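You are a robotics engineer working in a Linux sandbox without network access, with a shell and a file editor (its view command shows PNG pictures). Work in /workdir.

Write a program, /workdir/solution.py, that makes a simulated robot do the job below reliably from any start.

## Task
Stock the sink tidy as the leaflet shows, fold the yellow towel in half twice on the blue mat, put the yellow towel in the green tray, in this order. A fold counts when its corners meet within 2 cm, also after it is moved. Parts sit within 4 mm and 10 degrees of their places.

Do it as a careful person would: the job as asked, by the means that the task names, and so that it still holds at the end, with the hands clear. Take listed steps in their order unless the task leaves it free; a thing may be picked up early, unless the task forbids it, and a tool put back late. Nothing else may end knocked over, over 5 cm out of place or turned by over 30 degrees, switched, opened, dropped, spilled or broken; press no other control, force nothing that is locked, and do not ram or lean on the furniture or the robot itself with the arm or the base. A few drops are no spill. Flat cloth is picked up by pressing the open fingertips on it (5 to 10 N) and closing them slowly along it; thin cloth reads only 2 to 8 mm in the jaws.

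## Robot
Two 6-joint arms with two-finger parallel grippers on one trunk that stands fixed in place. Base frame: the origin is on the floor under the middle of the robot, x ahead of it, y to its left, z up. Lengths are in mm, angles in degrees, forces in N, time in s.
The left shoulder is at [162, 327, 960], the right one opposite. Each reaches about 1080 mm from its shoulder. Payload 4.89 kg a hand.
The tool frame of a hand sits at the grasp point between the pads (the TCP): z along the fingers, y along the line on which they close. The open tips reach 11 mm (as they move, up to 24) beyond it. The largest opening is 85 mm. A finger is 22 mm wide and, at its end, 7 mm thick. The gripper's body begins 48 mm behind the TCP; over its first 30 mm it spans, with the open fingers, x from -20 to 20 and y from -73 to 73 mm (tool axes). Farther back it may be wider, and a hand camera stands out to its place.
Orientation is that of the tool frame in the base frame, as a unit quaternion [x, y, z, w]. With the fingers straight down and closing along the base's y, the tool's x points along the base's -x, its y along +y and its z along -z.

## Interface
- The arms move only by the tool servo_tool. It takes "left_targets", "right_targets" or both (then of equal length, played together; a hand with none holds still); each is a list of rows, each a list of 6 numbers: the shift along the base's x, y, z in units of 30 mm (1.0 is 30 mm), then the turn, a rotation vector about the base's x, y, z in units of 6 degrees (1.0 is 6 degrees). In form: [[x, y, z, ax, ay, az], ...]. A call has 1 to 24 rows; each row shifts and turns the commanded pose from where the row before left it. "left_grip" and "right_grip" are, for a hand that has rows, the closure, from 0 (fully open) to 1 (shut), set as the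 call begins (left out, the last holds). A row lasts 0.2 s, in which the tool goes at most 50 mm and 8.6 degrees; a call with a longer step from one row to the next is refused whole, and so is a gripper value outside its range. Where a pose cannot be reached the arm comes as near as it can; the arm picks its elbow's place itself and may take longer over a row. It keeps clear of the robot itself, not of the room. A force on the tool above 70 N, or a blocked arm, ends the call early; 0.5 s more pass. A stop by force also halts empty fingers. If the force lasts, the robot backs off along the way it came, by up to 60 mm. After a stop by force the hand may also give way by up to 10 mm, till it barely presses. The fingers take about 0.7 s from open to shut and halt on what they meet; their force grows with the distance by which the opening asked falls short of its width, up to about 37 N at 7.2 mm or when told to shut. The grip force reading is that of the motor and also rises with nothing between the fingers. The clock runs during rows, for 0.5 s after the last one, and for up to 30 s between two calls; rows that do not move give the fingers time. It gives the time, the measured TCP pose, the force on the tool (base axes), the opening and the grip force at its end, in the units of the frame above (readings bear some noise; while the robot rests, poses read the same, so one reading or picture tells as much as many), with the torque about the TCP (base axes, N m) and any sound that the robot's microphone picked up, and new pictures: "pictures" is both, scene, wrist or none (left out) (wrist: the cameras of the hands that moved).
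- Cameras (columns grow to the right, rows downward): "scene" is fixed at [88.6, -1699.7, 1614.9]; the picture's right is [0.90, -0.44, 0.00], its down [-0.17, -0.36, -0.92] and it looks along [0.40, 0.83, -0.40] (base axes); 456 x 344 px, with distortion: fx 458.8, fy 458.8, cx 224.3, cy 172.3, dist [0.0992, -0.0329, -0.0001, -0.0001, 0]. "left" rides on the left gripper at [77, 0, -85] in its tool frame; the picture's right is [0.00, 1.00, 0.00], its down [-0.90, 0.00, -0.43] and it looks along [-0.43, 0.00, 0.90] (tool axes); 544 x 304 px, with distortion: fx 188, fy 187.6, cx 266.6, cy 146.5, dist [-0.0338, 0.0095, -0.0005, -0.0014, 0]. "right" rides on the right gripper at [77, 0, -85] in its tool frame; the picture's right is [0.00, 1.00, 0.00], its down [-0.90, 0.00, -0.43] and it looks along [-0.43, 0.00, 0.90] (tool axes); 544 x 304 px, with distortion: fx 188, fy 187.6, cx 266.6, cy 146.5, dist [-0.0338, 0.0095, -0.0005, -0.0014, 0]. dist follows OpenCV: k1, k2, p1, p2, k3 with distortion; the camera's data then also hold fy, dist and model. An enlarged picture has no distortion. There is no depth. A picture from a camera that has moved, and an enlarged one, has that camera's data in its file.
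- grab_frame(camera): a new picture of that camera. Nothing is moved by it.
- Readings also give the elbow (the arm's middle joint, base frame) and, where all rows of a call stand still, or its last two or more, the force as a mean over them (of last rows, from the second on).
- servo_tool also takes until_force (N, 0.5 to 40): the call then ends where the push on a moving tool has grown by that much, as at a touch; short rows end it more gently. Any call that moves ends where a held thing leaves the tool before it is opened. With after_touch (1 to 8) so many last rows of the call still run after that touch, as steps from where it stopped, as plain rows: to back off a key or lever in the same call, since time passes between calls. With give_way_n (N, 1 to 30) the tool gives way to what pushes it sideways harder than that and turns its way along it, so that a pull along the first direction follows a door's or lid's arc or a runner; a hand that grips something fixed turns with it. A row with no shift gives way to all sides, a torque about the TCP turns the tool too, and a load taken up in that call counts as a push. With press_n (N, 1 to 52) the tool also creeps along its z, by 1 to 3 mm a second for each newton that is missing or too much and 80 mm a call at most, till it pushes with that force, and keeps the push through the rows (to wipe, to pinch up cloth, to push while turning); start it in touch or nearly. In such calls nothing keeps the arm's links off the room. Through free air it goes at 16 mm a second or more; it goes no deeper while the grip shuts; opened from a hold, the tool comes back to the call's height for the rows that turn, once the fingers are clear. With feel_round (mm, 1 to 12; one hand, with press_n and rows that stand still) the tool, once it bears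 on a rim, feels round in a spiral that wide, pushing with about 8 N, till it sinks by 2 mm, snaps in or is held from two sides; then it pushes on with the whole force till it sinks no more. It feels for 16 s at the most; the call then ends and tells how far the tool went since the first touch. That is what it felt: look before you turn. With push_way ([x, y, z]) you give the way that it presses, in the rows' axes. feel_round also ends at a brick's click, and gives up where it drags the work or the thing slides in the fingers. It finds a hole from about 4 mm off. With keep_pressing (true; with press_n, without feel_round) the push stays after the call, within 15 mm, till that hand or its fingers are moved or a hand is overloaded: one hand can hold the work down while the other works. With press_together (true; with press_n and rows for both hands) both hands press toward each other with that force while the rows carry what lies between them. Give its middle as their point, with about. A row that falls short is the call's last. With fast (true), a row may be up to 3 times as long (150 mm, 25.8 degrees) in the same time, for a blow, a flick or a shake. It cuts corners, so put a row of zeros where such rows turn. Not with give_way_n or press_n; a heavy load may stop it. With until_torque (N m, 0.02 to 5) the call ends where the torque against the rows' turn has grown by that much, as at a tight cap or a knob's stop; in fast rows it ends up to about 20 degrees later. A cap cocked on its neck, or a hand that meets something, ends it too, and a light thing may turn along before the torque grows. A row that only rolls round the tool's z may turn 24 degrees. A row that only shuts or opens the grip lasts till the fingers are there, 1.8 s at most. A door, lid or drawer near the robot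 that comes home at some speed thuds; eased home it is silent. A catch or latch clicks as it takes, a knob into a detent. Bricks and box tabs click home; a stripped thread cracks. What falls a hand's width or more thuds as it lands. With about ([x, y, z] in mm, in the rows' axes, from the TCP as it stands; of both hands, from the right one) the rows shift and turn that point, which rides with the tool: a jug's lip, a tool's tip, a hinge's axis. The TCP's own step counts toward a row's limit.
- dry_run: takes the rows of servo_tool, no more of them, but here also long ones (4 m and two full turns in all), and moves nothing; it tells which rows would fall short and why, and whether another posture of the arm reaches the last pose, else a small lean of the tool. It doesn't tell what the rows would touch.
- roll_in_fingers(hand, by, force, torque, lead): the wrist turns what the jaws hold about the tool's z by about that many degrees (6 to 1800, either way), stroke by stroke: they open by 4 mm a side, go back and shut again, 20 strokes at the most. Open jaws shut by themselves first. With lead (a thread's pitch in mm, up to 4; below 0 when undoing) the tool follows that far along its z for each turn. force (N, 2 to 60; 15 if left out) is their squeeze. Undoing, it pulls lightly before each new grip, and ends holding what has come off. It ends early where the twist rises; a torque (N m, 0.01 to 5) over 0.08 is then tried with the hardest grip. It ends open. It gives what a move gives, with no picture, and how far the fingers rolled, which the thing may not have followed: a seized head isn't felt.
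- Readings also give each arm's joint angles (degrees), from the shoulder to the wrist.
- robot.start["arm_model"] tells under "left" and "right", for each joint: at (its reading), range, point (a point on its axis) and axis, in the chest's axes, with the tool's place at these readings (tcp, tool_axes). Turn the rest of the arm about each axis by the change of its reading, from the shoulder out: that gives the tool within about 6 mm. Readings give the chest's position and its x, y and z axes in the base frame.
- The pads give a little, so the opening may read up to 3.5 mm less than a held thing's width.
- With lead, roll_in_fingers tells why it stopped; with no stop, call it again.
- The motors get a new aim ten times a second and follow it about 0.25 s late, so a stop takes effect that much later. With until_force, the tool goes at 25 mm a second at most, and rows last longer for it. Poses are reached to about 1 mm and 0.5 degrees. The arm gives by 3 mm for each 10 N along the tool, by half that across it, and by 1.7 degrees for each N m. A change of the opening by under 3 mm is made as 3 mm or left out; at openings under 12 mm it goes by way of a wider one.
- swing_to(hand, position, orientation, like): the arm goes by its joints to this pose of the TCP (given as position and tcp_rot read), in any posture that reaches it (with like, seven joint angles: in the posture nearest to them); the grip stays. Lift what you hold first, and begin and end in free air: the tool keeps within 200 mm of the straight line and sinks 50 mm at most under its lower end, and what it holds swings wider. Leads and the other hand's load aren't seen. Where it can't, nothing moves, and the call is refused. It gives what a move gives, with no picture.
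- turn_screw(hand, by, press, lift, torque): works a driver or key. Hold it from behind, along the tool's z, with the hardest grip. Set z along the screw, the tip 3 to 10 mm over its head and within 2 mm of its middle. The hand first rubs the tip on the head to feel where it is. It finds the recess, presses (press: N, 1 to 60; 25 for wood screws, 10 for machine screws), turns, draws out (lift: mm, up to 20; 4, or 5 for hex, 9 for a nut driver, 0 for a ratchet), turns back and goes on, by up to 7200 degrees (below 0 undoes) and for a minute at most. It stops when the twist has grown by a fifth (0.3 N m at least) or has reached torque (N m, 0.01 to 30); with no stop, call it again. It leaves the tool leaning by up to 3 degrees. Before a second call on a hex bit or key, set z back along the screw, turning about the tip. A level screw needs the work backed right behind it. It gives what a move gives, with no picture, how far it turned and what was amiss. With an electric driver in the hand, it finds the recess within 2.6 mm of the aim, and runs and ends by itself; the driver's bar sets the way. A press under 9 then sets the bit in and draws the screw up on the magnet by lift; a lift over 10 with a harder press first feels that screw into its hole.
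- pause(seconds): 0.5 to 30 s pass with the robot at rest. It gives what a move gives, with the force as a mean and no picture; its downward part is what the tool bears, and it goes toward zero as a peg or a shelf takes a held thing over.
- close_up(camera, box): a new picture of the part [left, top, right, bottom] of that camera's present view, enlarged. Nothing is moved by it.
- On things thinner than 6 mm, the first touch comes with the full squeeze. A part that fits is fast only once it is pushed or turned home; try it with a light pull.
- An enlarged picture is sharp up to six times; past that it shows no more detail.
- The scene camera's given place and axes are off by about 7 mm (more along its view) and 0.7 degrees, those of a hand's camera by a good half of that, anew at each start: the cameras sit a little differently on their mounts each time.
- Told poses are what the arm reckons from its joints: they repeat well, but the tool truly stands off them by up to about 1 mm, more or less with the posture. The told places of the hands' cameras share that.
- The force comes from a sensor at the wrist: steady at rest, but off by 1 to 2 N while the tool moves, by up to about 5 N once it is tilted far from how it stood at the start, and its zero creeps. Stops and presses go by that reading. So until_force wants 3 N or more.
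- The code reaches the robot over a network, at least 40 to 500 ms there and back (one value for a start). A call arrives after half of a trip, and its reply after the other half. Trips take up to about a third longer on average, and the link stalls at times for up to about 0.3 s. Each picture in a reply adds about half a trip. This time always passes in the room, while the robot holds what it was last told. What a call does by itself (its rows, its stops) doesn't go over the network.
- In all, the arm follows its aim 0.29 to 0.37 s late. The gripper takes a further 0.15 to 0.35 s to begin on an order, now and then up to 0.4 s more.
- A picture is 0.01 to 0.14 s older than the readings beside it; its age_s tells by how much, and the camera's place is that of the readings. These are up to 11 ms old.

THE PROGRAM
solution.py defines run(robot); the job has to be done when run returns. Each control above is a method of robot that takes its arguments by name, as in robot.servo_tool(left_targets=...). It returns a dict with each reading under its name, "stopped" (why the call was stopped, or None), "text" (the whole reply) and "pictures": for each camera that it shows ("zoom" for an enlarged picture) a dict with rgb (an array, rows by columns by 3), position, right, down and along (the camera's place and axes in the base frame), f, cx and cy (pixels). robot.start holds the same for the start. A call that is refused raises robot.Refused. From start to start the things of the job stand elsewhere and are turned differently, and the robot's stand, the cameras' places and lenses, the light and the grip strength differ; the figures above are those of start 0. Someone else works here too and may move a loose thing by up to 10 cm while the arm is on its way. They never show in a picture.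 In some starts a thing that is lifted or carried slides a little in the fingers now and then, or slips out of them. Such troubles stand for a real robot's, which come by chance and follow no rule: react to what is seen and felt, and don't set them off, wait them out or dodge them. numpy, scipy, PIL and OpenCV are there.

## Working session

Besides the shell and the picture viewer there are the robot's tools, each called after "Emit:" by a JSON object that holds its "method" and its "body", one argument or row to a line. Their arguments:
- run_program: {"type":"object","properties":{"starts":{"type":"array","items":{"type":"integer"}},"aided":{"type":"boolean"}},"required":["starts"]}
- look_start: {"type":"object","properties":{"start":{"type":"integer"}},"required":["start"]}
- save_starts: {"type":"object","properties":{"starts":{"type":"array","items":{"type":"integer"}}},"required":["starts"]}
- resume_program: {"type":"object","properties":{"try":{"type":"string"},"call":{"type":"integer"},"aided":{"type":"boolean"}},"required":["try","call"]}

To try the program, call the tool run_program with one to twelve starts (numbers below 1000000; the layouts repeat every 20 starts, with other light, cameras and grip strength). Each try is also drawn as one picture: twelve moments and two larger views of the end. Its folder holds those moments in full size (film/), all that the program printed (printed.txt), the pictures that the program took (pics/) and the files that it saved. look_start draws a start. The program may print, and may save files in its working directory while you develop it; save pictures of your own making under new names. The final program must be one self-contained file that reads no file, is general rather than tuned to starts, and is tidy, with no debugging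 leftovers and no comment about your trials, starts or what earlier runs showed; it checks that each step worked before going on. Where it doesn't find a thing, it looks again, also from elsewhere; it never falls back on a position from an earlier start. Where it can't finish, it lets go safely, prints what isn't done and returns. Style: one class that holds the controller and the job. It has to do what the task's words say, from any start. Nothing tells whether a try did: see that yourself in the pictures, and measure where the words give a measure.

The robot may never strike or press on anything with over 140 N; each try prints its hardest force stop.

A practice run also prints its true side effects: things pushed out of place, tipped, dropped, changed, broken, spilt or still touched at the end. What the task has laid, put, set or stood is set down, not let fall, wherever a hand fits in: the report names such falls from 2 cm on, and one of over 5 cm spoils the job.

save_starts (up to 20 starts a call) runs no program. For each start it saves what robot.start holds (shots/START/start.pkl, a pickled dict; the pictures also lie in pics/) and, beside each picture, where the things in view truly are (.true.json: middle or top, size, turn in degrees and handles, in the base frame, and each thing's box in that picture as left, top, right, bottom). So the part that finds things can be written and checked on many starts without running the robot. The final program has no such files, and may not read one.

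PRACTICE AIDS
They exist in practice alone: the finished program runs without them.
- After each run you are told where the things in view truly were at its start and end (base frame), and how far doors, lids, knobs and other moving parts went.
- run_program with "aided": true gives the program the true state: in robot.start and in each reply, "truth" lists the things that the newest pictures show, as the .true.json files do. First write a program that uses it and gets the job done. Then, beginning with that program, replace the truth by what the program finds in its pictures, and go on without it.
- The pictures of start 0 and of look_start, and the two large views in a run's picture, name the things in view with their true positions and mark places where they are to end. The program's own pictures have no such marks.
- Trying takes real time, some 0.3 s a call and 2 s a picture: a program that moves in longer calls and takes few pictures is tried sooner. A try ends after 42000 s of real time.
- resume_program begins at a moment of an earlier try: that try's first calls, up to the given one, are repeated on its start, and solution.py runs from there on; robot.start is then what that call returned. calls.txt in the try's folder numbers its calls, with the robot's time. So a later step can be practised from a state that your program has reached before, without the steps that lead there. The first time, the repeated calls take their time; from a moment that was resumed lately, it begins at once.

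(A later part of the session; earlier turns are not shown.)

```bash
cd /workdir; cat src/sight.py; cat dev5.py
```

```text
import itertools
import cv2
from motion import *

# Colours as the hand cameras show them; several for one name cover shade and glare.
COLOURS = {
    "mat": [(105, 122, 130), (110, 140, 165), (62, 72, 72), (200, 220, 232)],
    "brown": [(108, 63, 43), (48, 27, 19), (165, 100, 72), (130, 92, 80)],
    "white": [(165, 146, 122), (95, 85, 72), (190, 184, 175), (205, 187, 160)],
    "wood": [(180, 128, 74), (120, 82, 46), (240, 190, 125)],
    "yellow": [(185, 145, 28), (110, 82, 10), (250, 222, 75)],
    "green": [(58, 115, 52), (28, 52, 18), (100, 150, 95)],
    "moss": [(56, 79, 59), (32, 46, 35), (100, 125, 100)],
    "blue": [(50, 75, 115), (28, 36, 55)],
    "pink": [(240, 150, 128), (165, 92, 78), (254, 195, 172), (225, 180, 168), (250, 208, 186)],
    "glare": [(254, 246, 224), (254, 228, 205), (245, 242, 235)],
    "black": [(34, 30, 28), (58, 56, 56)],
}
# The parts in the leaflet's order: colours, the ratio of width to length if it is a block, the profile
# (height, radius or half length), the height of the fingertips and the width in the grip, its socket's
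# place along the tidy and rim height, and by how much rounded edges make the socket seem too near.
PARTS = {
    "bottle": (("green",), None, [(2, 22), (38, 22), (68, 22), (86, 22), (104, 11), (120, 11), (120, 3), (128, 3)], 62, 44, 109.6, 37, 0.8),
    "brush": (("wood",), None, [(0, 24.5), (22, 24.5), (23.5, 26), (30, 25), (33, 11), (43, 13), (49, 16.5), (61, 16)], 19, 49, 46.3, 21, 0.4),
    "stopper": (("black",), None, [(1, 15.5), (10, 18), (10, 7), (32, 7)], 18, 14, -12.1, 21, 0.6),
    "block": (("moss",), 2 / 3, [(0, 24), (34, 24), (42, 24)], 14.5, 48, -64.0, 22, 2.1),
    "soap": (("pink", "glare"), 1 / 2, [(2, 23.5), (38, 23.5)], 19, 48, -115.0, 22, 1.2),
}
FINGER = (77, 70, 63)
FOOT = TABLE + 4
SEAT = FOOT + 7


class Sight:
    @staticmethod
    def project(picture, points):
        """The pixels at which a picture shows points."""
        seen = (np.asarray(points, float) - picture["position"]) @ np.c_[picture["right"], picture["down"], picture["along"]]
        depth = np.maximum(seen[..., 2], 1.0)
        x, y = seen[..., 0] / depth, seen[..., 1] / depth
        if picture.get("dist") is not None:
            k1, k2, p1, p2, k3 = picture["dist"]
            r2 = np.minimum(x * x + y * y, 4.0)
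            gain = 1 + r2 * (k1 + r2 * (k2 + r2 * k3))
            x, y = x * gain + 2 * p1 * x * y + p2 * (r2 + 2 * x * x), y * gain + p1 * (r2 + 2 * y * y) + 2 * p2 * x * y
        return np.stack([picture["f"] * x + picture["cx"], picture.get("fy", picture["f"]) * y + picture["cy"]], -1)

    @staticmethod
    def sample(image, pixels, border=cv2.BORDER_CONSTANT):
        """An image's values at an array (rows, columns, 2) of pixels."""
        return cv2.remap(image, np.clip(pixels, -9999, 9999).astype(np.float32), None, cv2.INTER_LINEAR, borderMode=border)

    @staticmethod
    def lines(*strokes, pitch=2.0):
        """Points along strokes (lists of corners), and the stroke's direction at each."""
        points, ways = [], []
        for stroke in strokes:
            stroke = np.asarray(stroke, float)
            for a, b in zip(stroke, stroke[1:]):
                length = max(np.linalg.norm(b - a), 1e-6)
                count = max(1, round(length / pitch))
                points += list(a + np.outer((np.arange(count) + 0.5) / count, b - a))
                ways += [(b - a) / length] * count
        return np.array(points), np.array(ways)

    @staticmethod
    def placed(points, places):
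        """A thing's own points in the base frame, for each of its places [x, y, yaw]."""
        places = np.atleast_2d(places)
        c, s = np.cos(np.radians(places[:, 2:3])), np.sin(np.radians(places[:, 2:3]))
        x, y, z = np.asarray(points, float).T
        return np.stack([places[:, :1] + c * x - s * y, places[:, 1:2] + s * x + c * y, 0 * c + z], -1)

    def contrast(self, picture, outline, put, tries, blur):
        """How well an outline (points, directions) lies on a picture's edges, seen with a blur of so many mm.
        put(points, tries) places the points for each row of parameters."""
        points, ways = outline
        pixels = self.project(picture, put(points, tries))
        middle = tries[[len(tries) // 2]]
        along = self.project(picture, put(points + ways, middle))[0] - self.project(picture, put(points, middle))[0]
        lengths = np.maximum(np.linalg.norm(along, axis=1), 1e-6)
        reach = max(1.0, blur * np.median(lengths))
        normals = reach * along[:, ::-1] * [1, -1] / lengths[:, None]
        soft = cv2.GaussianBlur(np.log(picture["rgb"].astype(np.float32) + 12), (0, 0), max(0.8, reach / 2))
        a, b = (self.sample(soft, pixels + side * normals, cv2.BORDER_REPLICATE) for side in (1, -1))
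        return ((np.sqrt(np.linalg.norm(a - b, axis=-1) + 0.03) - 0.33) * self.sample(picture["clear"], pixels)).mean(1)

    def snap(self, picture, outline, put, start, spans):
        """The parameters within about `spans` of `start` that lay an outline best on the edges, and its contrast."""
        steps = [np.linspace(-span, span, 7) if span else [0.0] for span in spans]
        grid = np.stack(np.meshgrid(*steps), -1).reshape(-1, len(spans))
        best = np.array(start, float)
        for shrink in 0.5 ** np.arange(int(np.log2(spans[0] / 0.2)) + 1):
            tries = best + grid * shrink
            scores = self.contrast(picture, outline, put, tries, spans[0] * shrink / 4)
            best = tries[np.argmax(scores)]
        return best, scores.max()

    def calibrate(self, hand):
        """Finds how the camera sits off its given place by where it shows the pads of the open fingers."""
        rot, tcp = self.tool(hand)
        inner = self.state[hand + "_finger_gap"] / 2 + 0.2
        strokes = []
        for y, thick in ((inner, 6.15), (-inner, -6.15)):
            strokes += [[(-11.35, y, -22), (-11.35, y, 4)], [(-5, y, 10.8), (5, y, 10.8)],
                        [(11.35, y + thick, -22), (11.35, y + thick, 4)]]
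            strokes += [[(10, y + 0.25 * thick, 8.15), (10, y + 0.85 * thick, 8.15)]] * 5
        outline = self.lines(*strokes, pitch=1.0)
        picture = self.look(hand, rot.apply([(15, 58, 20), (15, -58, 20), (0, 0, -45)]) + tcp, raw=True)

        def put(points, tries):
            seen = rot.apply(points) + tcp - picture["position"] - rot.apply(tries[:, :3])[:, None]
            return picture["position"] + seen - np.radians(tries[:, 3, None, None]) * np.cross(picture["along"], seen)

        roughs = [self.snap(picture, outline, put, np.zeros(4), (span, span, span, 0))[0] for span in (3, 6, 11)]
        fits = [self.snap(picture, outline, put, rough, (2, 2, 2, 1)) for rough in roughs]
        self.mounts[hand] = max(self.mounts[hand], *fits, key=lambda mount: mount[1] - np.linalg.norm(mount[0]) / 200)

    def look(self, hand, points=None, raw=False):
        """A picture of that hand's camera, enlarged to show the points, with the camera's true place."""
        rot, tcp = self.tool(hand)
        if points is None:
            picture = self.robot.grab_frame(camera=hand)["pictures"][hand]
        else:
            lens = self.robot.start["pictures"][hand]
            then = Rot.from_quat(self.robot.start[hand + "_tcp_rot"]) * rot.inv()
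            pixels = self.project(lens, then.apply(np.asarray(points) - tcp) + self.robot.start[hand + "_position"])
            limit = lens["rgb"].shape[1::-1]
            low = np.clip(pixels.min(0) - 4, 0, np.subtract(limit, 30))
            high = np.clip(pixels.max(0) + 4, low + 30, limit)
            picture = self.robot.close_up(camera=hand, box=[int(v) for v in (*low, *high)])["pictures"]["zoom"]
        mount = np.zeros(4) if raw else self.mounts[hand][0]
        roll = Rot.from_rotvec(np.multiply(picture["along"], mount[3]), degrees=True)
        picture = dict(picture, position=picture["position"] + rot.apply(mount[:3]), hand=hand,
                       right=roll.apply(picture["right"]), down=roll.apply(picture["down"]),
                       clear=np.ones(picture["rgb"].shape[:2], np.float32))
        half = self.state[hand + "_finger_gap"] / 2
        tip = TIP + 1 - 13 * (half / 42.5) ** 2
        finger = [(12, half - 1, half + 8, tip), (14, half - 1, half + 19, tip - 12), (22, half - 1, half + 45, -45)]
        for side, levels in () if raw else ((1, finger), (-1, finger), (1, [(25, -85, 85, -38), (25, -85, 85, -65)])):
            corners = [(i * x, side * y, z) for x, *ys, z in levels for y in ys for i in (1, -1)]
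            self.hide(picture, rot.apply(corners) + tcp)
        return picture

    def hide(self, picture, corners):
        """Marks the part of a picture that a body with these corners covers."""
        cv2.fillConvexPoly(picture["clear"], cv2.convexHull(self.project(picture, corners).astype(np.int32)), 0.0)

    @staticmethod
    def shares(rgb):
        """For each colour's name, how surely each pixel has it."""
        def features(colour):
            level = np.log(np.asarray(colour, np.float32) + 10)
            return np.stack([1.5 * (level[..., 0] - level[..., 1]), level[..., 2] - level[..., 1], 0.25 * level.mean(-1)], -1)

        seen = features(cv2.GaussianBlur(rgb, (0, 0), 0.8))
        off = np.array([np.min([((seen - features(c)) ** 2).sum(-1) for c in shades], 0) for shades in COLOURS.values()])
        weights = np.exp(-(off - off.min(0)) / 0.008)
        return dict(zip(COLOURS, (weights / weights.sum(0)).astype(np.float32)))

    def tint(self, picture, names):
        if "shares" not in picture:
            picture["shares"] = self.shares(picture["rgb"] * self.gains[picture["hand"]])
        return picture["clear"] * sum(picture["shares"][name] for name in names)

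    def balance(self, picture):
        """Takes a camera's colour cast from how it shows the open fingers, and then more finely from the mat."""
        def match(colour, pixels, most):
            gains = colour / np.median(pixels.reshape(-1, 3) + 0.1, 0)
            self.gains[picture["hand"]] = np.clip(gains / gains.mean(), 1 - most, 1 + most).astype(np.float32)
            picture.pop("shares", None)

        if picture["hand"] not in self.gains:
            rot, tcp = self.tool(picture["hand"])
            pads = [rot.apply([(11.4, side * 45.7, z) for z in range(-20, 5)]) + tcp for side in (1, -1)]
            match(FINGER, self.sample(picture["rgb"], self.project(picture, pads)), 0.035)
        mat = picture["rgb"][self.tint(picture, ["mat"]) > 0.8]
        if len(mat) > 5000:
            match(COLOURS["mat"][0], mat, 0.08)

    @staticmethod
    def ring(z, radius, ratio=None, middle=0.0):
        """The corners of a level circle, or of a rectangle that lies across the x axis."""
        if ratio:
            return np.array([(middle + i * ratio * radius, j * radius, z) for i, j in ((1, 1), (1, -1), (-1, -1), (-1, 1), (1, 1))])
        angles = np.linspace(0, 2 * np.pi, 25)
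        return np.c_[middle + radius * np.cos(angles), radius * np.sin(angles), z + 0 * angles]

    def search(self, picture, colours, inside, outside, near, reach, turns, least=1.0):
        """Places [x, y, yaw] on the mat about `near`, with their scores and the best first, where points `inside`
        show the colours and those `outside` don't. The share `least` of them should be in view."""
        layers = np.dstack([cv2.GaussianBlur(self.tint(picture, colours), (0, 0), 1.5), picture["clear"]])
        steps = np.arange(-reach, reach + 1, 4.0)
        tries = near + np.stack(np.meshgrid(steps, steps, turns), -1).reshape(-1, 3)
        tries = tries[(np.abs((tries[:, :2] - self.origin) @ np.c_[self.back, self.aside] - (205, 0)) < (215, 490)).all(1)]
        a, b = (np.vstack([self.sample(layers, self.project(picture, self.placed(points, some))).mean(1)
                           for some in np.array_split(tries, len(turns))]) for points in (inside, outside))
        scores = a[:, 0] / np.maximum(a[:, 1], least) - b[:, 0] / np.maximum(b[:, 1], 0.2)
        while True:
            best = tries[np.argmax(scores)]
            yield best, scores.max()
            scores[np.linalg.norm((tries - best)[:, :2], axis=1) < 7 + reach / 10] = -1

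    def part_outline(self, name, eye, sunk):
        """Those edges of a part that are seen from `eye`, both in the part's own frame. It may stand so deep in a socket."""
        ratio, profile = PARTS[name][1:3]
        strokes = [self.ring(z, r, ratio) for z, r in profile]
        if ratio:
            strokes += list(np.stack(strokes, 1)[:4])
        else:
            across = self.unit([eye[1], -eye[0], 0])
            strokes += [[side * r * across + [0, 0, z] for z, r in profile] for side in (1, -1)]
        points, ways = self.lines(*strokes, pitch=2.5)
        x, y, z = (points + np.linspace(0.004, 0.6, 120)[:, None, None] * (eye - points)).transpose(2, 0, 1)
        out = np.maximum(np.abs(x) / ratio, np.abs(y)) if ratio else np.hypot(x, y)
        hidden = (out < np.interp(z, *np.transpose(profile), left=-1, right=-1) - 0.3) | (z < sunk) & (out > self.extent(name)[1] / 2 + 1)
        return points[~hidden.any(0)], ways[~hidden.any(0)]

    @staticmethod
    def extent(name):
        """A part's thickness, width and height."""
        ratio, profile = PARTS[name][1:3]
        wide = 2 * max(r for _, r in profile)
        return wide * (ratio or 1), wide, profile[-1][0]

    def fit_part(self, picture, name, starts, stance, shift, turn, sunk=-np.inf):
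        """The best merit and place that fitting a part's edges gives from these scored places. Its own points are first
        rotated by `stance` and shifted; `turn` tells whether its yaw is to be fitted."""
        fits = []
        for place, score in starts:
            for span in (8, 2):
                eye = Rot.from_euler("z", -place[2], degrees=True).apply(picture["position"] - [*place[:2], 0])
                points, ways = map(stance.apply, self.part_outline(name, stance.inv().apply(eye - shift), sunk))
                place, contrast = self.snap(picture, (points + shift, ways), self.placed, place, (span, span, 1.5 * span * turn))
            fits.append((score + 2 * contrast, place))
        return max(fits, key=lambda fit: fit[0])

    def find_upright(self, picture, name, near, reach, foot=FOOT):
        """The merit and the place [x, y, yaw] of a part that stands."""
        colours, ratio, profile = PARTS[name][:3]
        wide = self.extent(name)[1] / 2
        top = max(z for z, r in profile if r == wide)
        levels = (12, 78) if name == "bottle" else (top,)
        inside = np.vstack([self.ring(foot + z, wide * k, ratio)[:-1:1 if ratio else 3] for z in levels for k in (0.5, 0.85)])
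        outside = self.lines(self.ring(foot + top, wide + 9, ratio), pitch=6)[0][::1 if ratio else 2]
        toward = (picture["position"][:2] - near[:2]) @ np.c_[self.heading(near[2]), self.heading(near[2] + 90)]
        outside[outside[:, :2] @ toward > 0, 2] = foot
        starts = self.search(picture, colours, inside, outside, near, reach, np.arange(-80, 91, 10) if ratio and reach > 20 else [0])
        sunk = FOOT + PARTS[name][6] - SEAT if foot == SEAT else -np.inf
        return self.fit_part(picture, name, itertools.islice(starts, 4), Rot.identity(), foot * UP, bool(ratio), sunk)

    def find_lying(self, picture, name, near, reach):
        """The merit and the place [x, y, bearing of its top] of a part that lies on its side."""
        (thick, wide, high), (colours, ratio, profile) = self.extent(name), PARTS[name][:3]
        shares = {"bottle": (0.06, 0.2, 0.58, 0.7), "brush": (0.45, 0.7, 0.9), "block": (0.1, 0.4, 0.7)}.get(name, (0.15, 0.5, 0.85))
        inside = np.array([((share - 0.5) * high, k * np.interp(share * high, *np.transpose(profile)), FOOT + thick * (1 if ratio else 0.6))
                           for share in shares for k in (-0.75, 0, 0.75)])
        outside = self.lines(self.ring(FOOT + thick / 2, wide / 2 + 10, (high + 20) / (wide + 20)), pitch=14)[0]
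        found = self.search(picture, ["blue"] if name == "block" else colours, inside, outside, near, reach, np.arange(0, 360, 15))
        starts = [(place + [*self.heading(place[2]) * inside[:, 0].mean() * turn / 90, turn], score)
                  for place, score in itertools.islice(found, 3) for turn in (0, 90 if name == "soap" else 180)]
        return self.fit_part(picture, name, starts, Rot.from_euler("y", 90, degrees=True), [-high / 2, 0, FOOT + thick / 2], True)

    def tidy_outline(self):
        strokes = [self.ring(FOOT + 5, 34, 141 / 34)]
        for _, ratio, profile, _, _, middle, rim, _ in PARTS.values():
            wide = max(r for _, r in profile)
            for extra in (1.4, 4.7):
                strokes.append(self.ring(FOOT + rim, wide + extra, ratio and (wide * ratio + extra) / (wide + extra), middle))
        return self.lines(*strokes, pitch=3)

    def find_tidy(self, picture, near):
        """The place [x, y, yaw] of the tidy, with its x towards the bottle's socket, or None."""
        inside = np.array([(x, y, FOOT + 5) for x in np.linspace(-132, 132, 12) for y in (-28, 28)])
        outside = self.lines(self.ring(FOOT + 5, 42, 3.55), pitch=24)[0]
        place, score = next(self.search(picture, ("white", "glare"), inside, outside, near, 150, np.arange(-88, 90, 4), 0.8))
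        outline = self.tidy_outline()
        along, across, turn = (a.reshape(-1, 1) for a in np.meshgrid(np.arange(-110, 111, 2), np.arange(-6, 7, 2), [-1.5, 0, 1.5]))
        shifts = np.c_[along * self.heading(place[2]) + across * self.heading(place[2] + 90), turn]
        fits = []
        for flip in (0, 180):
            tries = place + shifts + [0, 0, flip]
            rough = tries[np.argmax(self.contrast(picture, outline, self.placed, tries, 1.2))]
            fits.append(self.snap(picture, outline, self.placed, rough, (3, 3, 1.5)))
        place, contrast = max(fits, key=lambda fit: fit[1])
        return place if score > 0.3 and contrast > 0.15 else None

    def view(self, hand, spot, height, yaw, gap=85.0):
        """Points a hand's camera at a spot on the table, with the fingertips about so high above it."""
        leans = np.arange(-24.0, 60, 4)[:, None] * self.unit(np.subtract(spot[:2], [60, 420 * SIDE[hand]]))
        poses = np.c_[np.tile([*spot[:2], TABLE + height, yaw], (len(leans), 1)), leans]
        rots = self.rotation(poses)
        eye, ray = rots.apply([77, 0, -109]), rots.apply([-0.258, 0, 0.966])
        poses[:, :2] -= eye[:, :2] + ray[:, :2] * ((height + eye[:, 2]) / np.maximum(-ray[:, 2], 0.3))[:, None]
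        free, slack = self.room(hand, poses, gap)
        other = np.tile(self.where(OTHER[hand]), (len(poses), 1))
        apart = self.apart(*((poses, other) if hand == "left" else (other, poses)), gap)
        cost = np.degrees(np.arccos(-ray[:, 2])) + np.linalg.norm(leans, axis=1)
        cost += 4 * np.maximum(0, 20 - np.min([free, slack, apart], 0))
        self.travel(hand, poses[np.argmin(cost)], gap)

    def survey(self):
        """Looks over the table from high up and maps its colours. Finds the mat and the two trays on it."""
        cell, corner = 4.0, np.array([100.0, -1100.0])
        grid = np.dstack([*np.meshgrid(np.arange(330) * cell + corner[0], np.arange(520) * cell + corner[1]),
                          np.full((520, 330), TABLE)])
        names = (["mat"], ["green", "moss"], ["brown", "pink"])
        total, weight = np.zeros((*grid.shape[:2], len(names) + 1)), np.zeros((*grid.shape[:2], 1))
        self.move({hand: [np.r_[self.where(hand)[:2], 1120, self.where(hand)[3:]]] for hand in HANDS}, gap=85)
        for count, (x, y, lean) in enumerate(((530, -50, -10), (660, -50, 18), (640, 200, 10), (640, -300, 10))):
            self.move({hand: [self.pose((x, y + 250 * SIDE[hand]), 1130, 0, (lean, 0))] for hand in HANDS}, rest=1)
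            for hand in HANDS:
                if count == 0:
                    self.calibrate(hand)
                picture = self.look(hand)
                self.balance(picture)
                layers = np.dstack([self.tint(picture, colours) for colours in names] + [picture["rgb"].mean(-1, np.float32)])
                pixels = self.project(picture, grid)
                share = (self.sample(picture["clear"], pixels) / np.linalg.norm((grid - picture["position"]) / 500, axis=-1) ** 4)[..., None]
                seen = self.sample(layers, pixels)
                seen[..., 1] = np.minimum(seen[..., 1], self.sample(layers, self.project(picture, grid + 26 * UP))[..., 1])
                total += share * seen
                weight += share
            mat, green, brown, light = np.moveaxis(total / np.maximum(weight, 1e-9), -1, 0)
            box = self.patch(self.within_mat(mat > 0.5, grid), grid, 1500, join=True)
            if count == 0 or box is None:
                continue
            middle, angle, (long, wide) = box
            along, across = self.heading(angle), self.heading(angle + 90)
            u, v = (grid[..., :2] - middle) @ along, (grid[..., :2] - middle) @ across
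            on_mat = (np.abs(u) < long / 2 + 10) & (np.abs(v) < wide / 2 + 10)
            trays = [self.patch(cv2.dilate(colour * on_mat, np.ones((2, 2))) > 0.5, grid, 500) for colour in (green, brown)]
            if all(trays):
                break
        else:
            raise Trouble("the mat with its two trays was not found")
        beyond = [light[(np.abs(u) < long / 2) & (np.abs(side * v - wide / 2 - 130) < 80) & (weight[..., 0] > 0)] for side in (1, -1)]
        side = middle @ across if abs(middle @ across) > 400 else np.median(beyond[0]) - np.median(beyond[1])
        self.back = across * np.sign(side)
        self.aside = np.array([-self.back[1], self.back[0]])
        self.origin = middle - self.back * wide / 2
        for k, (depth, height) in enumerate(((425, 60), (450, 120), (480, 190), (510, 270))):
            self.blocks[k] = (self.origin + self.back * (depth + 150), self.bearing(self.back), (300, 1200), TABLE + height)
        self.blocks["green tray"] = (*trays[0], TABLE + 28)
        self.blocks["brown tray"] = (*trays[1], TABLE + 12)

    def within_mat(self, mask, grid):
        """That part of a map's mask which a frame of the mat's size holds most of."""
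        edges, best = np.arange(-1800, 1800, 4.0), np.zeros_like(mask)
        for angle in range(180):
            inside = mask
            for way, size in ((self.heading(angle + 90), 488), (self.heading(angle), 980)):
                run = grid[..., :2] @ way
                start = edges[np.convolve(np.histogram(run[inside], edges)[0], np.ones(size // 4), "valid").argmax()]
                inside = inside & (run >= start) & (run < start + size)
            best = inside if inside.sum() > best.sum() else best
        return best

    @staticmethod
    def patch(mask, grid, least, join=False):
        """The rectangle (middle, direction, size) round a map's largest patch, or round all that are large."""
        mask = cv2.morphologyEx(mask.astype(np.uint8), cv2.MORPH_OPEN, np.ones((3, 3)))
        _, labels, stats, _ = cv2.connectedComponentsWithStats(mask)
        areas = np.r_[0, stats[1:, cv2.CC_STAT_AREA]]
        if areas.max() < least:
            return None
        chosen = areas >= (areas.max() / 20 if join else areas.max())
        middle, size, angle = cv2.minAreaRect(grid[chosen[labels]][:, :2].astype(np.float32))
        return np.array(middle), angle + 90 * (size[1] > size[0]), (max(size), min(size))
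"""logging harness: uses truth only for printing"""
import sys; sys.path[:0]=['/workdir','/workdir/src']
from tidy import *
import pickle,traceback
I=lambda a: np.round(a).astype(int).tolist()
R1=lambda a: np.round(a,1).tolist()
NM=dict(zip(PARTS,('small dish soap bottle','wooden palm brush','black sink stopper','blue scouring block','pink soap bar')))
class Spy:
    def __init__(s,robot,job): s.r=robot; s.job=job; s.start=robot.start; s.Refused=robot.Refused
    def __getattr__(s,k):
        def f(**a):
            r=getattr(s.r,k)(**a); s.job.calls+=1
            for t in r.get('truth') or []: s.job.T[t['name']]=t
            if r.get('truth') is not None and r.get('pictures'): s.job.truth=r['truth']
            if k=='servo_tool' and (r['stopped'] or 'feel_round' in a or 'sound' in r['text'] or 'reach' in r['text']):
                s.job.say('   !',r['t'],(r['stopped'] or '')[:70],[l[:200] for l in r['text'].split('\n') if not l.startswith(('left_','right_','t:','chest','left joints','right joints','stopped'))][:4])
            return r
        return f
class Log:
    def setup(s,robot):
        s.calls=0; s.T={}; s.k=0; s.truth=None; s.log=open('log.txt','w'); s.robot=Spy(robot,s); s.state=dict(robot.start); s.blocks={}; s.parts={}; s.homes={}; s.mounts={h:(np.zeros(4),-1) for h in HANDS}; s.gains={}
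    def say(s,*a): print(*a,file=s.log,flush=True)
    def look(s,hand,points=None,raw=False):
        p=super().look(hand,points,raw); s.k+=1; who=sys._getframe(1).f_code.co_name
        f=sys._getframe(1)
        while who in('close_look','look_down','find_outlines','<listcomp>','find_tip','sight_ends','find_end','lies_at','<dictcomp>'): f=f.f_back; who=f.f_code.co_name
        name=f'{s.k:03d}_{who}{hand[0]}'; p['name']=name
        pickle.dump({'pic':p,'state':{k:v for k,v in s.state.items() if k not in('pictures','arm_model')},'truth':s.truth,'me':{k:v for k,v in vars(s).items() if k in('back','aside','origin','blocks','tidy','parts','lane','gains','mounts')}},open(name+'.pkl','wb'))
        s.say(' pic',name,'call',s.calls); return p
    def move(s,ways,step=46,gap=None,**k):
        P=s.spread(ways,step); n=len(next(iter(P.values()))); g=gap if gap is not None else 30
        w=[(h[0],I([x.min() for x in s.room(h,P[h],g)])) for h in P]; ap=s.apart(*[P[h] if h in P else np.repeat(s.where(h)[None],n,0) for h in HANDS],g).min()
        r=super().move(ways,step,gap,**k); e=R1([np.linalg.norm((s.where(h)-ways[h][-1])[:3]) for h in ways])
        s.say('  mv',sys._getframe(1).f_code.co_name,s.state['t'],{h[0]:I(ways[h][-1]) for h in ways},w,'ap',round(ap),'err',e,'gap',[s.state[h+'_finger_gap'] for h in HANDS],(r or '')[:40])
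        return r
    def err(s,name,place,add=0):
        t=s.T.get(name)
        if t is None or place is None: return place if place is None else I(place)
        d=place[:2]-t['centre'][:2]; a=s.heading(s.T['white sink tidy']['yaw']+90) if 'white sink tidy' in s.T else np.array([1,0])
        return R1([d@a,d@[-a[1],a[0]],(place[2]-t['yaw']-90+90)%180-90])
    def find_upright(s,picture,name,near,reach,foot=FOOT):
        r=super().find_upright(picture,name,near,reach,foot); s.say('   part',name,s.err(NM[name],r[1]),'merit',round(float(r[0]),2)); return r
    def find_lying(s,picture,name,near,reach):
        r=super().find_lying(picture,name,near,reach); t=s.T.get(NM[name],{}); s.say('   lying',name,s.err(NM[name],r[1]),I(r[1]),'merit',round(float(r[0]),2),'tilt',t.get('tilt'),t.get('foot_top_z')); return r
    def find_tidy(s,*a):
        r=super().find_tidy(*a); s.say('   tidy',s.err('white sink tidy',r),'score',round(float(s.ct),2)); return r
    def see_socket(s,name,picture):
        try: super().see_socket(name,picture)
        finally:
            t=s.T.get('white sink tidy'); a=s.heading(t['yaw']+90); d=s.socket(name)[:2]-t['centre'][:2]
            s.say('   socket',name,R1([d@a-PARTS[name][5],d@[-a[1],a[0]],(s.tidy[2]-t['yaw'])%180-90]),round(float(s.ct),2))
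    def survey(s):
        super().survey(); s.say('survey back',np.round(s.back,3),'origin',I(s.origin),{k:(I(v[0]),round(v[1]),I(v[2])) for k,v in s.blocks.items() if isinstance(k,str)},'')
    def take(s,name,hand):
        r=super().take(name,hand); s.say('TOOK',name,r,s.state[hand+'_finger_gap'],s.state[hand+'_grasp_force']); return r
    def jaws(s,hands,gap,rows=1):
        super().jaws(hands,gap,rows); s.say('  jaws',gap,[(s.state[h+'_finger_gap'],s.state[h+'_grasp_force']) for h in hands])
    def bias(s):
        s.nb=getattr(s,'nb',0)+1; b=3*s.heading(s.nb*100); s.say('BIAS',R1(b)); return np.r_[b,0,0,0,0]
    def seated(s,name,hand):
        r=super().seated(name,hand); t=s.T.get(NM[name]); w=s.T.get('white sink tidy')
        if t and w:
            a=s.heading(w['yaw']+90); d=np.array(t['centre'][:2])-w['centre'][:2]; s.say('SEATED',name,r,R1([d@a-PARTS[name][5],d@[-a[1],a[0]]]),t['foot_top_z'],t['tilt'],'t',s.state['t'])
        return r
    def snap(s,*a):
        r=super().snap(*a); s.ct=r[1]; return r
    def calibrate(s,hand):
        super().calibrate(hand); s.say('   mount',hand,R1(s.mounts[hand][0]),round(float(s.mounts[hand][1]),2),round(float(s.ct),2))
```

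```bash
cd /workdir; ls runs | grep 066; for s in 389 395 385; do echo == $s; grep -E "QUAD|SHEET|SHOT|FAIL|LANE" runs/066_start$s/log*.txt 2>/dev/null | tail -14 | cut -c1-260; done; ls runs/066_start389
```

```text
066_start380
066_start381
066_start383
066_start385
066_start386
066_start387
066_start388
066_start389
066_start391
066_start393
066_start395
066_start398
== 389
LANE [764, -76]
SHEET spread_out [[164, 23, 2], [328, 35, 1], [294, -54, 26], [122, -134, 0]] 0.25 d12,d03 98 163 spread 266 t 161.4 call 94
SHEET find_quad [[90, 151, 1], [95, -142, 2], [233, -152, 0], [224, 135, 12]] 0.58 d12,d03 138 136 spread 335 t 218.0 call 122
QUAD flatten [[234, 145, 6], [232, -148, 1], [-7, 152, 13], [-10, -141, 3]]
LANE [760, -114]
SHEET find_quad [[-48, 147, -13], [7, -144, 4], [10, -145, 13], [-46, 134, -9]] 0.52 d12,d03 10 14 spread 298 t 276.2 call 151
QUAD jut_out [[152, 192, 3], [210, -102, 1], [-52, 150, 12], [9, -142, 3]]
SHOT scoop [[-36, 131, 39], [7, -144, 4], [11, -146, 13], [-34, 126, 37]] [('l', 0, [2, 1, -24]), ('l', 3, [2, -1, -19])] 2.7 [-29, 113, 25] t 291.1 call 157
SHEET find_quad [[12, -148, 9], [12, -148, 0], [11, -150, 2], [17, -148, 9]] 0.27 d12,d03 3 5 spread 10 t 335.4 call 177
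QUAD jut_out [[183, 46, 5], [214, -103, 4], [-25, 1, 3], [8, -148, 4]]
SHEET find_quad [[11, -148, 9], [11, -148, 0], [10, -150, 2], [17, -148, 8]] 0.23 d12,d03 3 6 spread 10 t 346.9 call 183
QUAD jut_out [[174, 32, 13], [177, -117, 8], [-23, 3, 5], [6, -146, 5]]
SHOT scoop [[11, -148, 9], [11, -148, 0], [10, -150, 2], [17, -148, 8]] [] 0.0 [7, -89, 29] t 360.6 call 188
FAIL Trouble("the towel's corner was not gripped") Traceback (most recent call last):
== 395
SHEET find_quad [[76, 150, 0], [86, -144, 2], [246, -167, 0], [245, 119, 13]] 0.58 d12,d03 161 172 spread 360 t 269.6 call 126
QUAD flatten [[256, 123, 7], [243, -168, 1], [20, 137, 29], [-7, -143, 8]]
LANE [761, -34]
SHEET find_quad [[-45, 145, -8], [8, -146, 3], [6, -149, 6], [-45, 133, -6]] 0.52 d12,d03 5 12 spread 298 t 340.6 call 156
QUAD jut_out [[152, 180, 2], [210, -111, 1], [-50, 141, 10], [6, -151, 3]]
SHOT scoop [[-33, 125, 43], [8, -146, 3], [6, -149, 6], [-34, 119, 39]] [('l', 0, [0, 0, -30]), ('l', 3, [2, -1, -23])] 2.3 [-28, 102, 24] t 357.9 call 162
SHEET find_quad [[16, -157, 11], [13, -152, 0], [12, -156, 2], [19, -158, 11]] 0.27 d12,d03 5 3 spread 14 t 409.7 call 182
QUAD jut_out [[180, 32, 4], [213, -115, 9], [-26, -13, 3], [10, -164, 6]]
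SHEET find_quad [[13, -155, 11], [11, -152, 0], [10, -155, 2], [16, -157, 10]] 0.24 d12,d03 4 4 spread 12 t 423.1 call 188
QUAD jut_out [[150, 36, 14], [171, -113, 8], [-43, -11, 5], [6, -161, 6]]
SHEET find_quad [[13, -155, 11], [11, -152, 0], [10, -155, 2], [16, -157, 10]] 0.23 d12,d03 4 4 spread 12 t 435.7 call 194
QUAD jut_out [[150, 33, 13], [167, -116, 8], [-43, -11, 5], [5, -161, 6]]
SHOT scoop [[13, -155, 11], [11, -152, 0], [10, -155, 2], [16, -157, 10]] [] 0.0 [2, -102, 29] t 451.0 call 199
FAIL Trouble("the towel's corner was not gripped") Traceback (most recent call last):
== 385
LANE [760, -208]
SHEET spread_out [[165, 4, 2], [329, 16, 1], [294, -74, 26], [124, -152, 0]] 0.25 d12,d03 99 162 spread 265 t 158.0 call 97
SHEET find_quad [[78, 139, 0], [83, -142, 14], [260, -161, 0], [246, 128, 12]] 0.53 d12,d03 179 169 spread 351 t 211.2 call 125
QUAD flatten [[254, 130, 8], [254, -161, 4], [39, 142, 12], [26, -145, 27]]
LANE [759, -239]
SHEET find_quad [[-43, 147, -5], [5, -145, 3], [1, -147, 6], [-39, 132, -1]] 0.52 d12,d03 5 16 spread 297 t 265.1 call 152
QUAD jut_out [[156, 180, 2], [204, -114, 1], [-30, 148, 22], [0, -148, 2]]
SHEET find_quad [[-43, 147, -5], [5, -145, 3], [1, -148, 6], [-39, 132, -1]] 0.51 d12,d03 6 16 spread 298 t 275.5 call 158
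QUAD jut_out [[156, 180, 1], [205, -112, 1], [-28, 149, 18], [0, -148, 2]]
SHOT scoop [[-43, 146, -6], [5, -145, 3], [1, -148, 6], [-41, 135, -3]] [('l', 3, [-2, 41, -6])] 0.0 [-38, 105, 25] t 290.3 call 164
FAIL Trouble("the towel's corner was not gripped") Traceback (most recent call last):
001_calibratel.pkl
002_surveyl.pkl
003_calibrater.pkl
004_surveyr.pkl
005_surveyl.pkl
006_surveyr.pkl
007_calibratel.pkl
008_overviewl.pkl
009_takel.pkl
010_putl.pkl
011_seatedl.pkl
012_takel.pkl
013_putl.pkl
014_seatedl.pkl
015_takel.pkl
016_putl.pkl
017_seatedl.pkl
018_takel.pkl
019_putl.pkl
020_seatedl.pkl
021_takel.pkl
022_putl.pkl
023_seatedl.pkl
024_calibratel.pkl
025_find_brinkl.pkl
026_spread_outl.pkl
027_spread_outl.pkl
028_straddlel.pkl
029_take_firstr.pkl
030_taut.png
031_lay_forward_hang.png
032_find_quadr.pkl
033_take_edgel.pkl
034_take_edger.pkl
035_sight_tailr.pkl
036_sight_taill.pkl
037_find_quadr.pkl
038_scoop.png
039_fold_twicer.pkl
040_find_trayr.pkl
041_find_quadr.pkl
042_find_quadr.pkl
043_scoop.png
044_end.png
calls.txt
film
film.png
log.txt
pics
printed.txt
solution.py
```

```bash
cd /workdir; cat tmp/pk.py; for r in runs/066_start*; do echo == $r; grep -E "QUAD jut_out|SHOT" $r/log.txt | cut -c1-200 | sed 's/SHOT scoop//' | awk '{print}' | grep -E "QUAD" ; done; grep -E "shove|press" runs/066_start389/log.txt | tail -8 | cut -c1-220
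```

```text
# pk.py cols height glob... : montage of pkl/png pictures (wrist pictures turned upright)
import sys,cv2,glob,pickle,numpy as np
cols,h=int(sys.argv[1]),int(sys.argv[2]); T=[]; w=int(h*1.5)
for g in sys.argv[3:]:
    for f in sorted(glob.glob('/workdir/runs/'+g)):
        im=cv2.imread(f) if f.endswith('png') else pickle.load(open(f,'rb'))['pic']['rgb'][::-1,::-1,::-1]
        k=min(w/im.shape[1],h/im.shape[0]); im=cv2.resize(im,(int(im.shape[1]*k),int(im.shape[0]*k)),interpolation=cv2.INTER_AREA)
        im=np.pad(im,((0,h-im.shape[0]),(0,w-im.shape[1]),(0,0))).copy(); p=f.split('/')
        cv2.putText(im,p[3].replace('_start','/')+' '+p[-1][:-4],(3,12),0,.42,(255,255,255),1); T.append(im)
T+=[0*T[0]]*(-len(T)%cols); cv2.imwrite('/workdir/tmp/m.png',np.vstack([np.hstack(T[i:i+cols]) for i in range(0,len(T),cols)]))
== runs/066_start380
QUAD jut_out [[152, 184, 1], [210, -110, 2], [-51, 144, 6], [7, -150, 5]]
QUAD jut_out [[184, 27, 3], [214, -120, 3], [-26, -17, 4], [9, -162, 4]]
QUAD jut_out [[163, 6, 4], [158, -145, 4], [-50, 11, 5], [-47, -140, 4]]
== runs/066_start381
QUAD jut_out [[155, 190, 2], [212, -104, 1], [-49, 149, 11], [7, -143, 1]]
QUAD jut_out [[188, 40, 4], [216, -112, 6], [-21, 1, 4], [8, -152, 4]]
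QUAD jut_out [[162, 19, 4], [155, -136, 6], [-45, 26, 7], [-45, -129, 3]]
== runs/066_start383
QUAD jut_out [[155, 182, 1], [203, -113, 2], [-47, 148, 6], [-2, -146, 3]]
QUAD jut_out [[180, 24, 4], [198, -121, 30], [-28, -15, 20], [12, -155, 26]]
QUAD jut_out [[161, 9, 4], [159, -140, 9], [-50, 6, 5], [-44, -141, 4]]
== runs/066_start385
QUAD jut_out [[156, 180, 2], [204, -114, 1], [-30, 148, 22], [0, -148, 2]]
QUAD jut_out [[156, 180, 1], [205, -112, 1], [-28, 149, 18], [0, -148, 2]]
== runs/066_start386
QUAD jut_out [[143, 191, 2], [206, -102, 3], [-61, 145, 12], [2, -148, 5]]
QUAD jut_out [[180, 38, 4], [209, -110, 3], [-26, -4, 3], [4, -152, 5]]
QUAD jut_out [[150, 34, 4], [161, -116, 6], [-54, 15, 5], [-42, -134, 3]]
== runs/066_start387
QUAD jut_out [[148, 186, 2], [208, -107, 2], [-55, 145, 11], [4, -149, 3]]
QUAD jut_out [[182, 30, 4], [212, -118, 5], [-28, -14, 5], [6, -158, 4]]
QUAD jut_out [[159, 8, 4], [153, -142, 4], [-52, 16, 3], [-50, -136, 6]]
== runs/066_start388
QUAD jut_out [[147, 188, 2], [209, -104, 1], [-56, 139, 16], [9, -145, 2]]
QUAD jut_out [[185, 38, 4], [213, -109, 9], [-23, -1, 4], [9, -153, 5]]
QUAD jut_out [[162, 20, 3], [162, -134, 7], [-49, 19, 4], [-40, -137, 3]]
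== runs/066_start389
QUAD jut_out [[152, 192, 3], [210, -102, 1], [-52, 150, 12], [9, -142, 3]]
QUAD jut_out [[183, 46, 5], [214, -103, 4], [-25, 1, 3], [8, -148, 4]]
QUAD jut_out [[174, 32, 13], [177, -117, 8], [-23, 3, 5], [6, -146, 5]]
== runs/066_start391
QUAD jut_out [[162, 169, 1], [218, -123, 2], [-41, 129, 6], [17, -171, 5]]
QUAD jut_out [[196, 18, 3], [223, -131, 4], [-11, -18, 2], [18, -170, 3]]
QUAD jut_out [[137, 36, 4], [162, -112, 3], [-58, 2, 10], [-36, -150, 4]]
QUAD jut_out [[133, 31, 2], [152, -118, 5], [-57, 6, 7], [-40, -148, 8]]
== runs/066_start393
QUAD jut_out [[153, 193, 2], [208, -102, 1], [-48, 152, 10], [5, -138, 3]]
QUAD jut_out [[183, 44, 5], [212, -103, 6], [-26, 2, 2], [3, -146, 3]]
QUAD jut_out [[152, 37, 3], [163, -115, 11], [-48, 20, 18], [-37, -130, 3]]
== runs/066_start395
QUAD jut_out [[152, 180, 2], [210, -111, 1], [-50, 141, 10], [6, -151, 3]]
QUAD jut_out [[180, 32, 4], [213, -115, 9], [-26, -13, 3], [10, -164, 6]]
QUAD jut_out [[150, 36, 14], [171, -113, 8], [-43, -11, 5], [6, -161, 6]]
QUAD jut_out [[150, 33, 13], [167, -116, 8], [-43, -11, 5], [5, -161, 6]]
== runs/066_start398
QUAD jut_out [[152, 187, 1], [207, -106, 2], [-50, 149, 9], [5, -144, 6]]
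QUAD jut_out [[185, 31, 2], [214, -117, 4], [-24, -5, 4], [4, -152, 4]]
QUAD jut_out [[167, 10, 5], [163, -139, 3], [-45, 18, 3], [-43, -133, 3]]
   press 303.8 [[-0.1, 2.3, 40.0, 9.6, 0.4]]
   press 305.5 [[1.1, 3.2, 26.9, 9.6, 0.8]]
   press 307.6 [[1.7, 5.1, 16.8, 9.0, 0.2]]
   press 310.0 [[1.6, 7.7, 7.7, 9.3, 0.8]]
  mv shove 339.8 {'r': [844, -184, 742, 111, 0, 0]} [('r', [57, 103])] ap 440 err [0.5] gap [27.5, 0.0] 
   press 343.1 
  mv shove 343.1 {'r': [780, -209, 742, 111, 0, 0]} [('r', [57, 107])] ap 440 err [1.7] gap [27.5, 0.0] 
  mv shove 344.8 {'r': [790, -205, 812, 111, 0, 0]} [('r', [55, 158])] ap 437 err [1.9] gap [27.5, 0.0] 
```

```bash
cd /workdir; python3 tmp/pk.py 3 330 '066_start389/04[12]*' '066_start389/044*' '066_start380/04[12]*find_quad*' '066_start395/04[3-6]*find_quad*'
```

```text
(no output)
```

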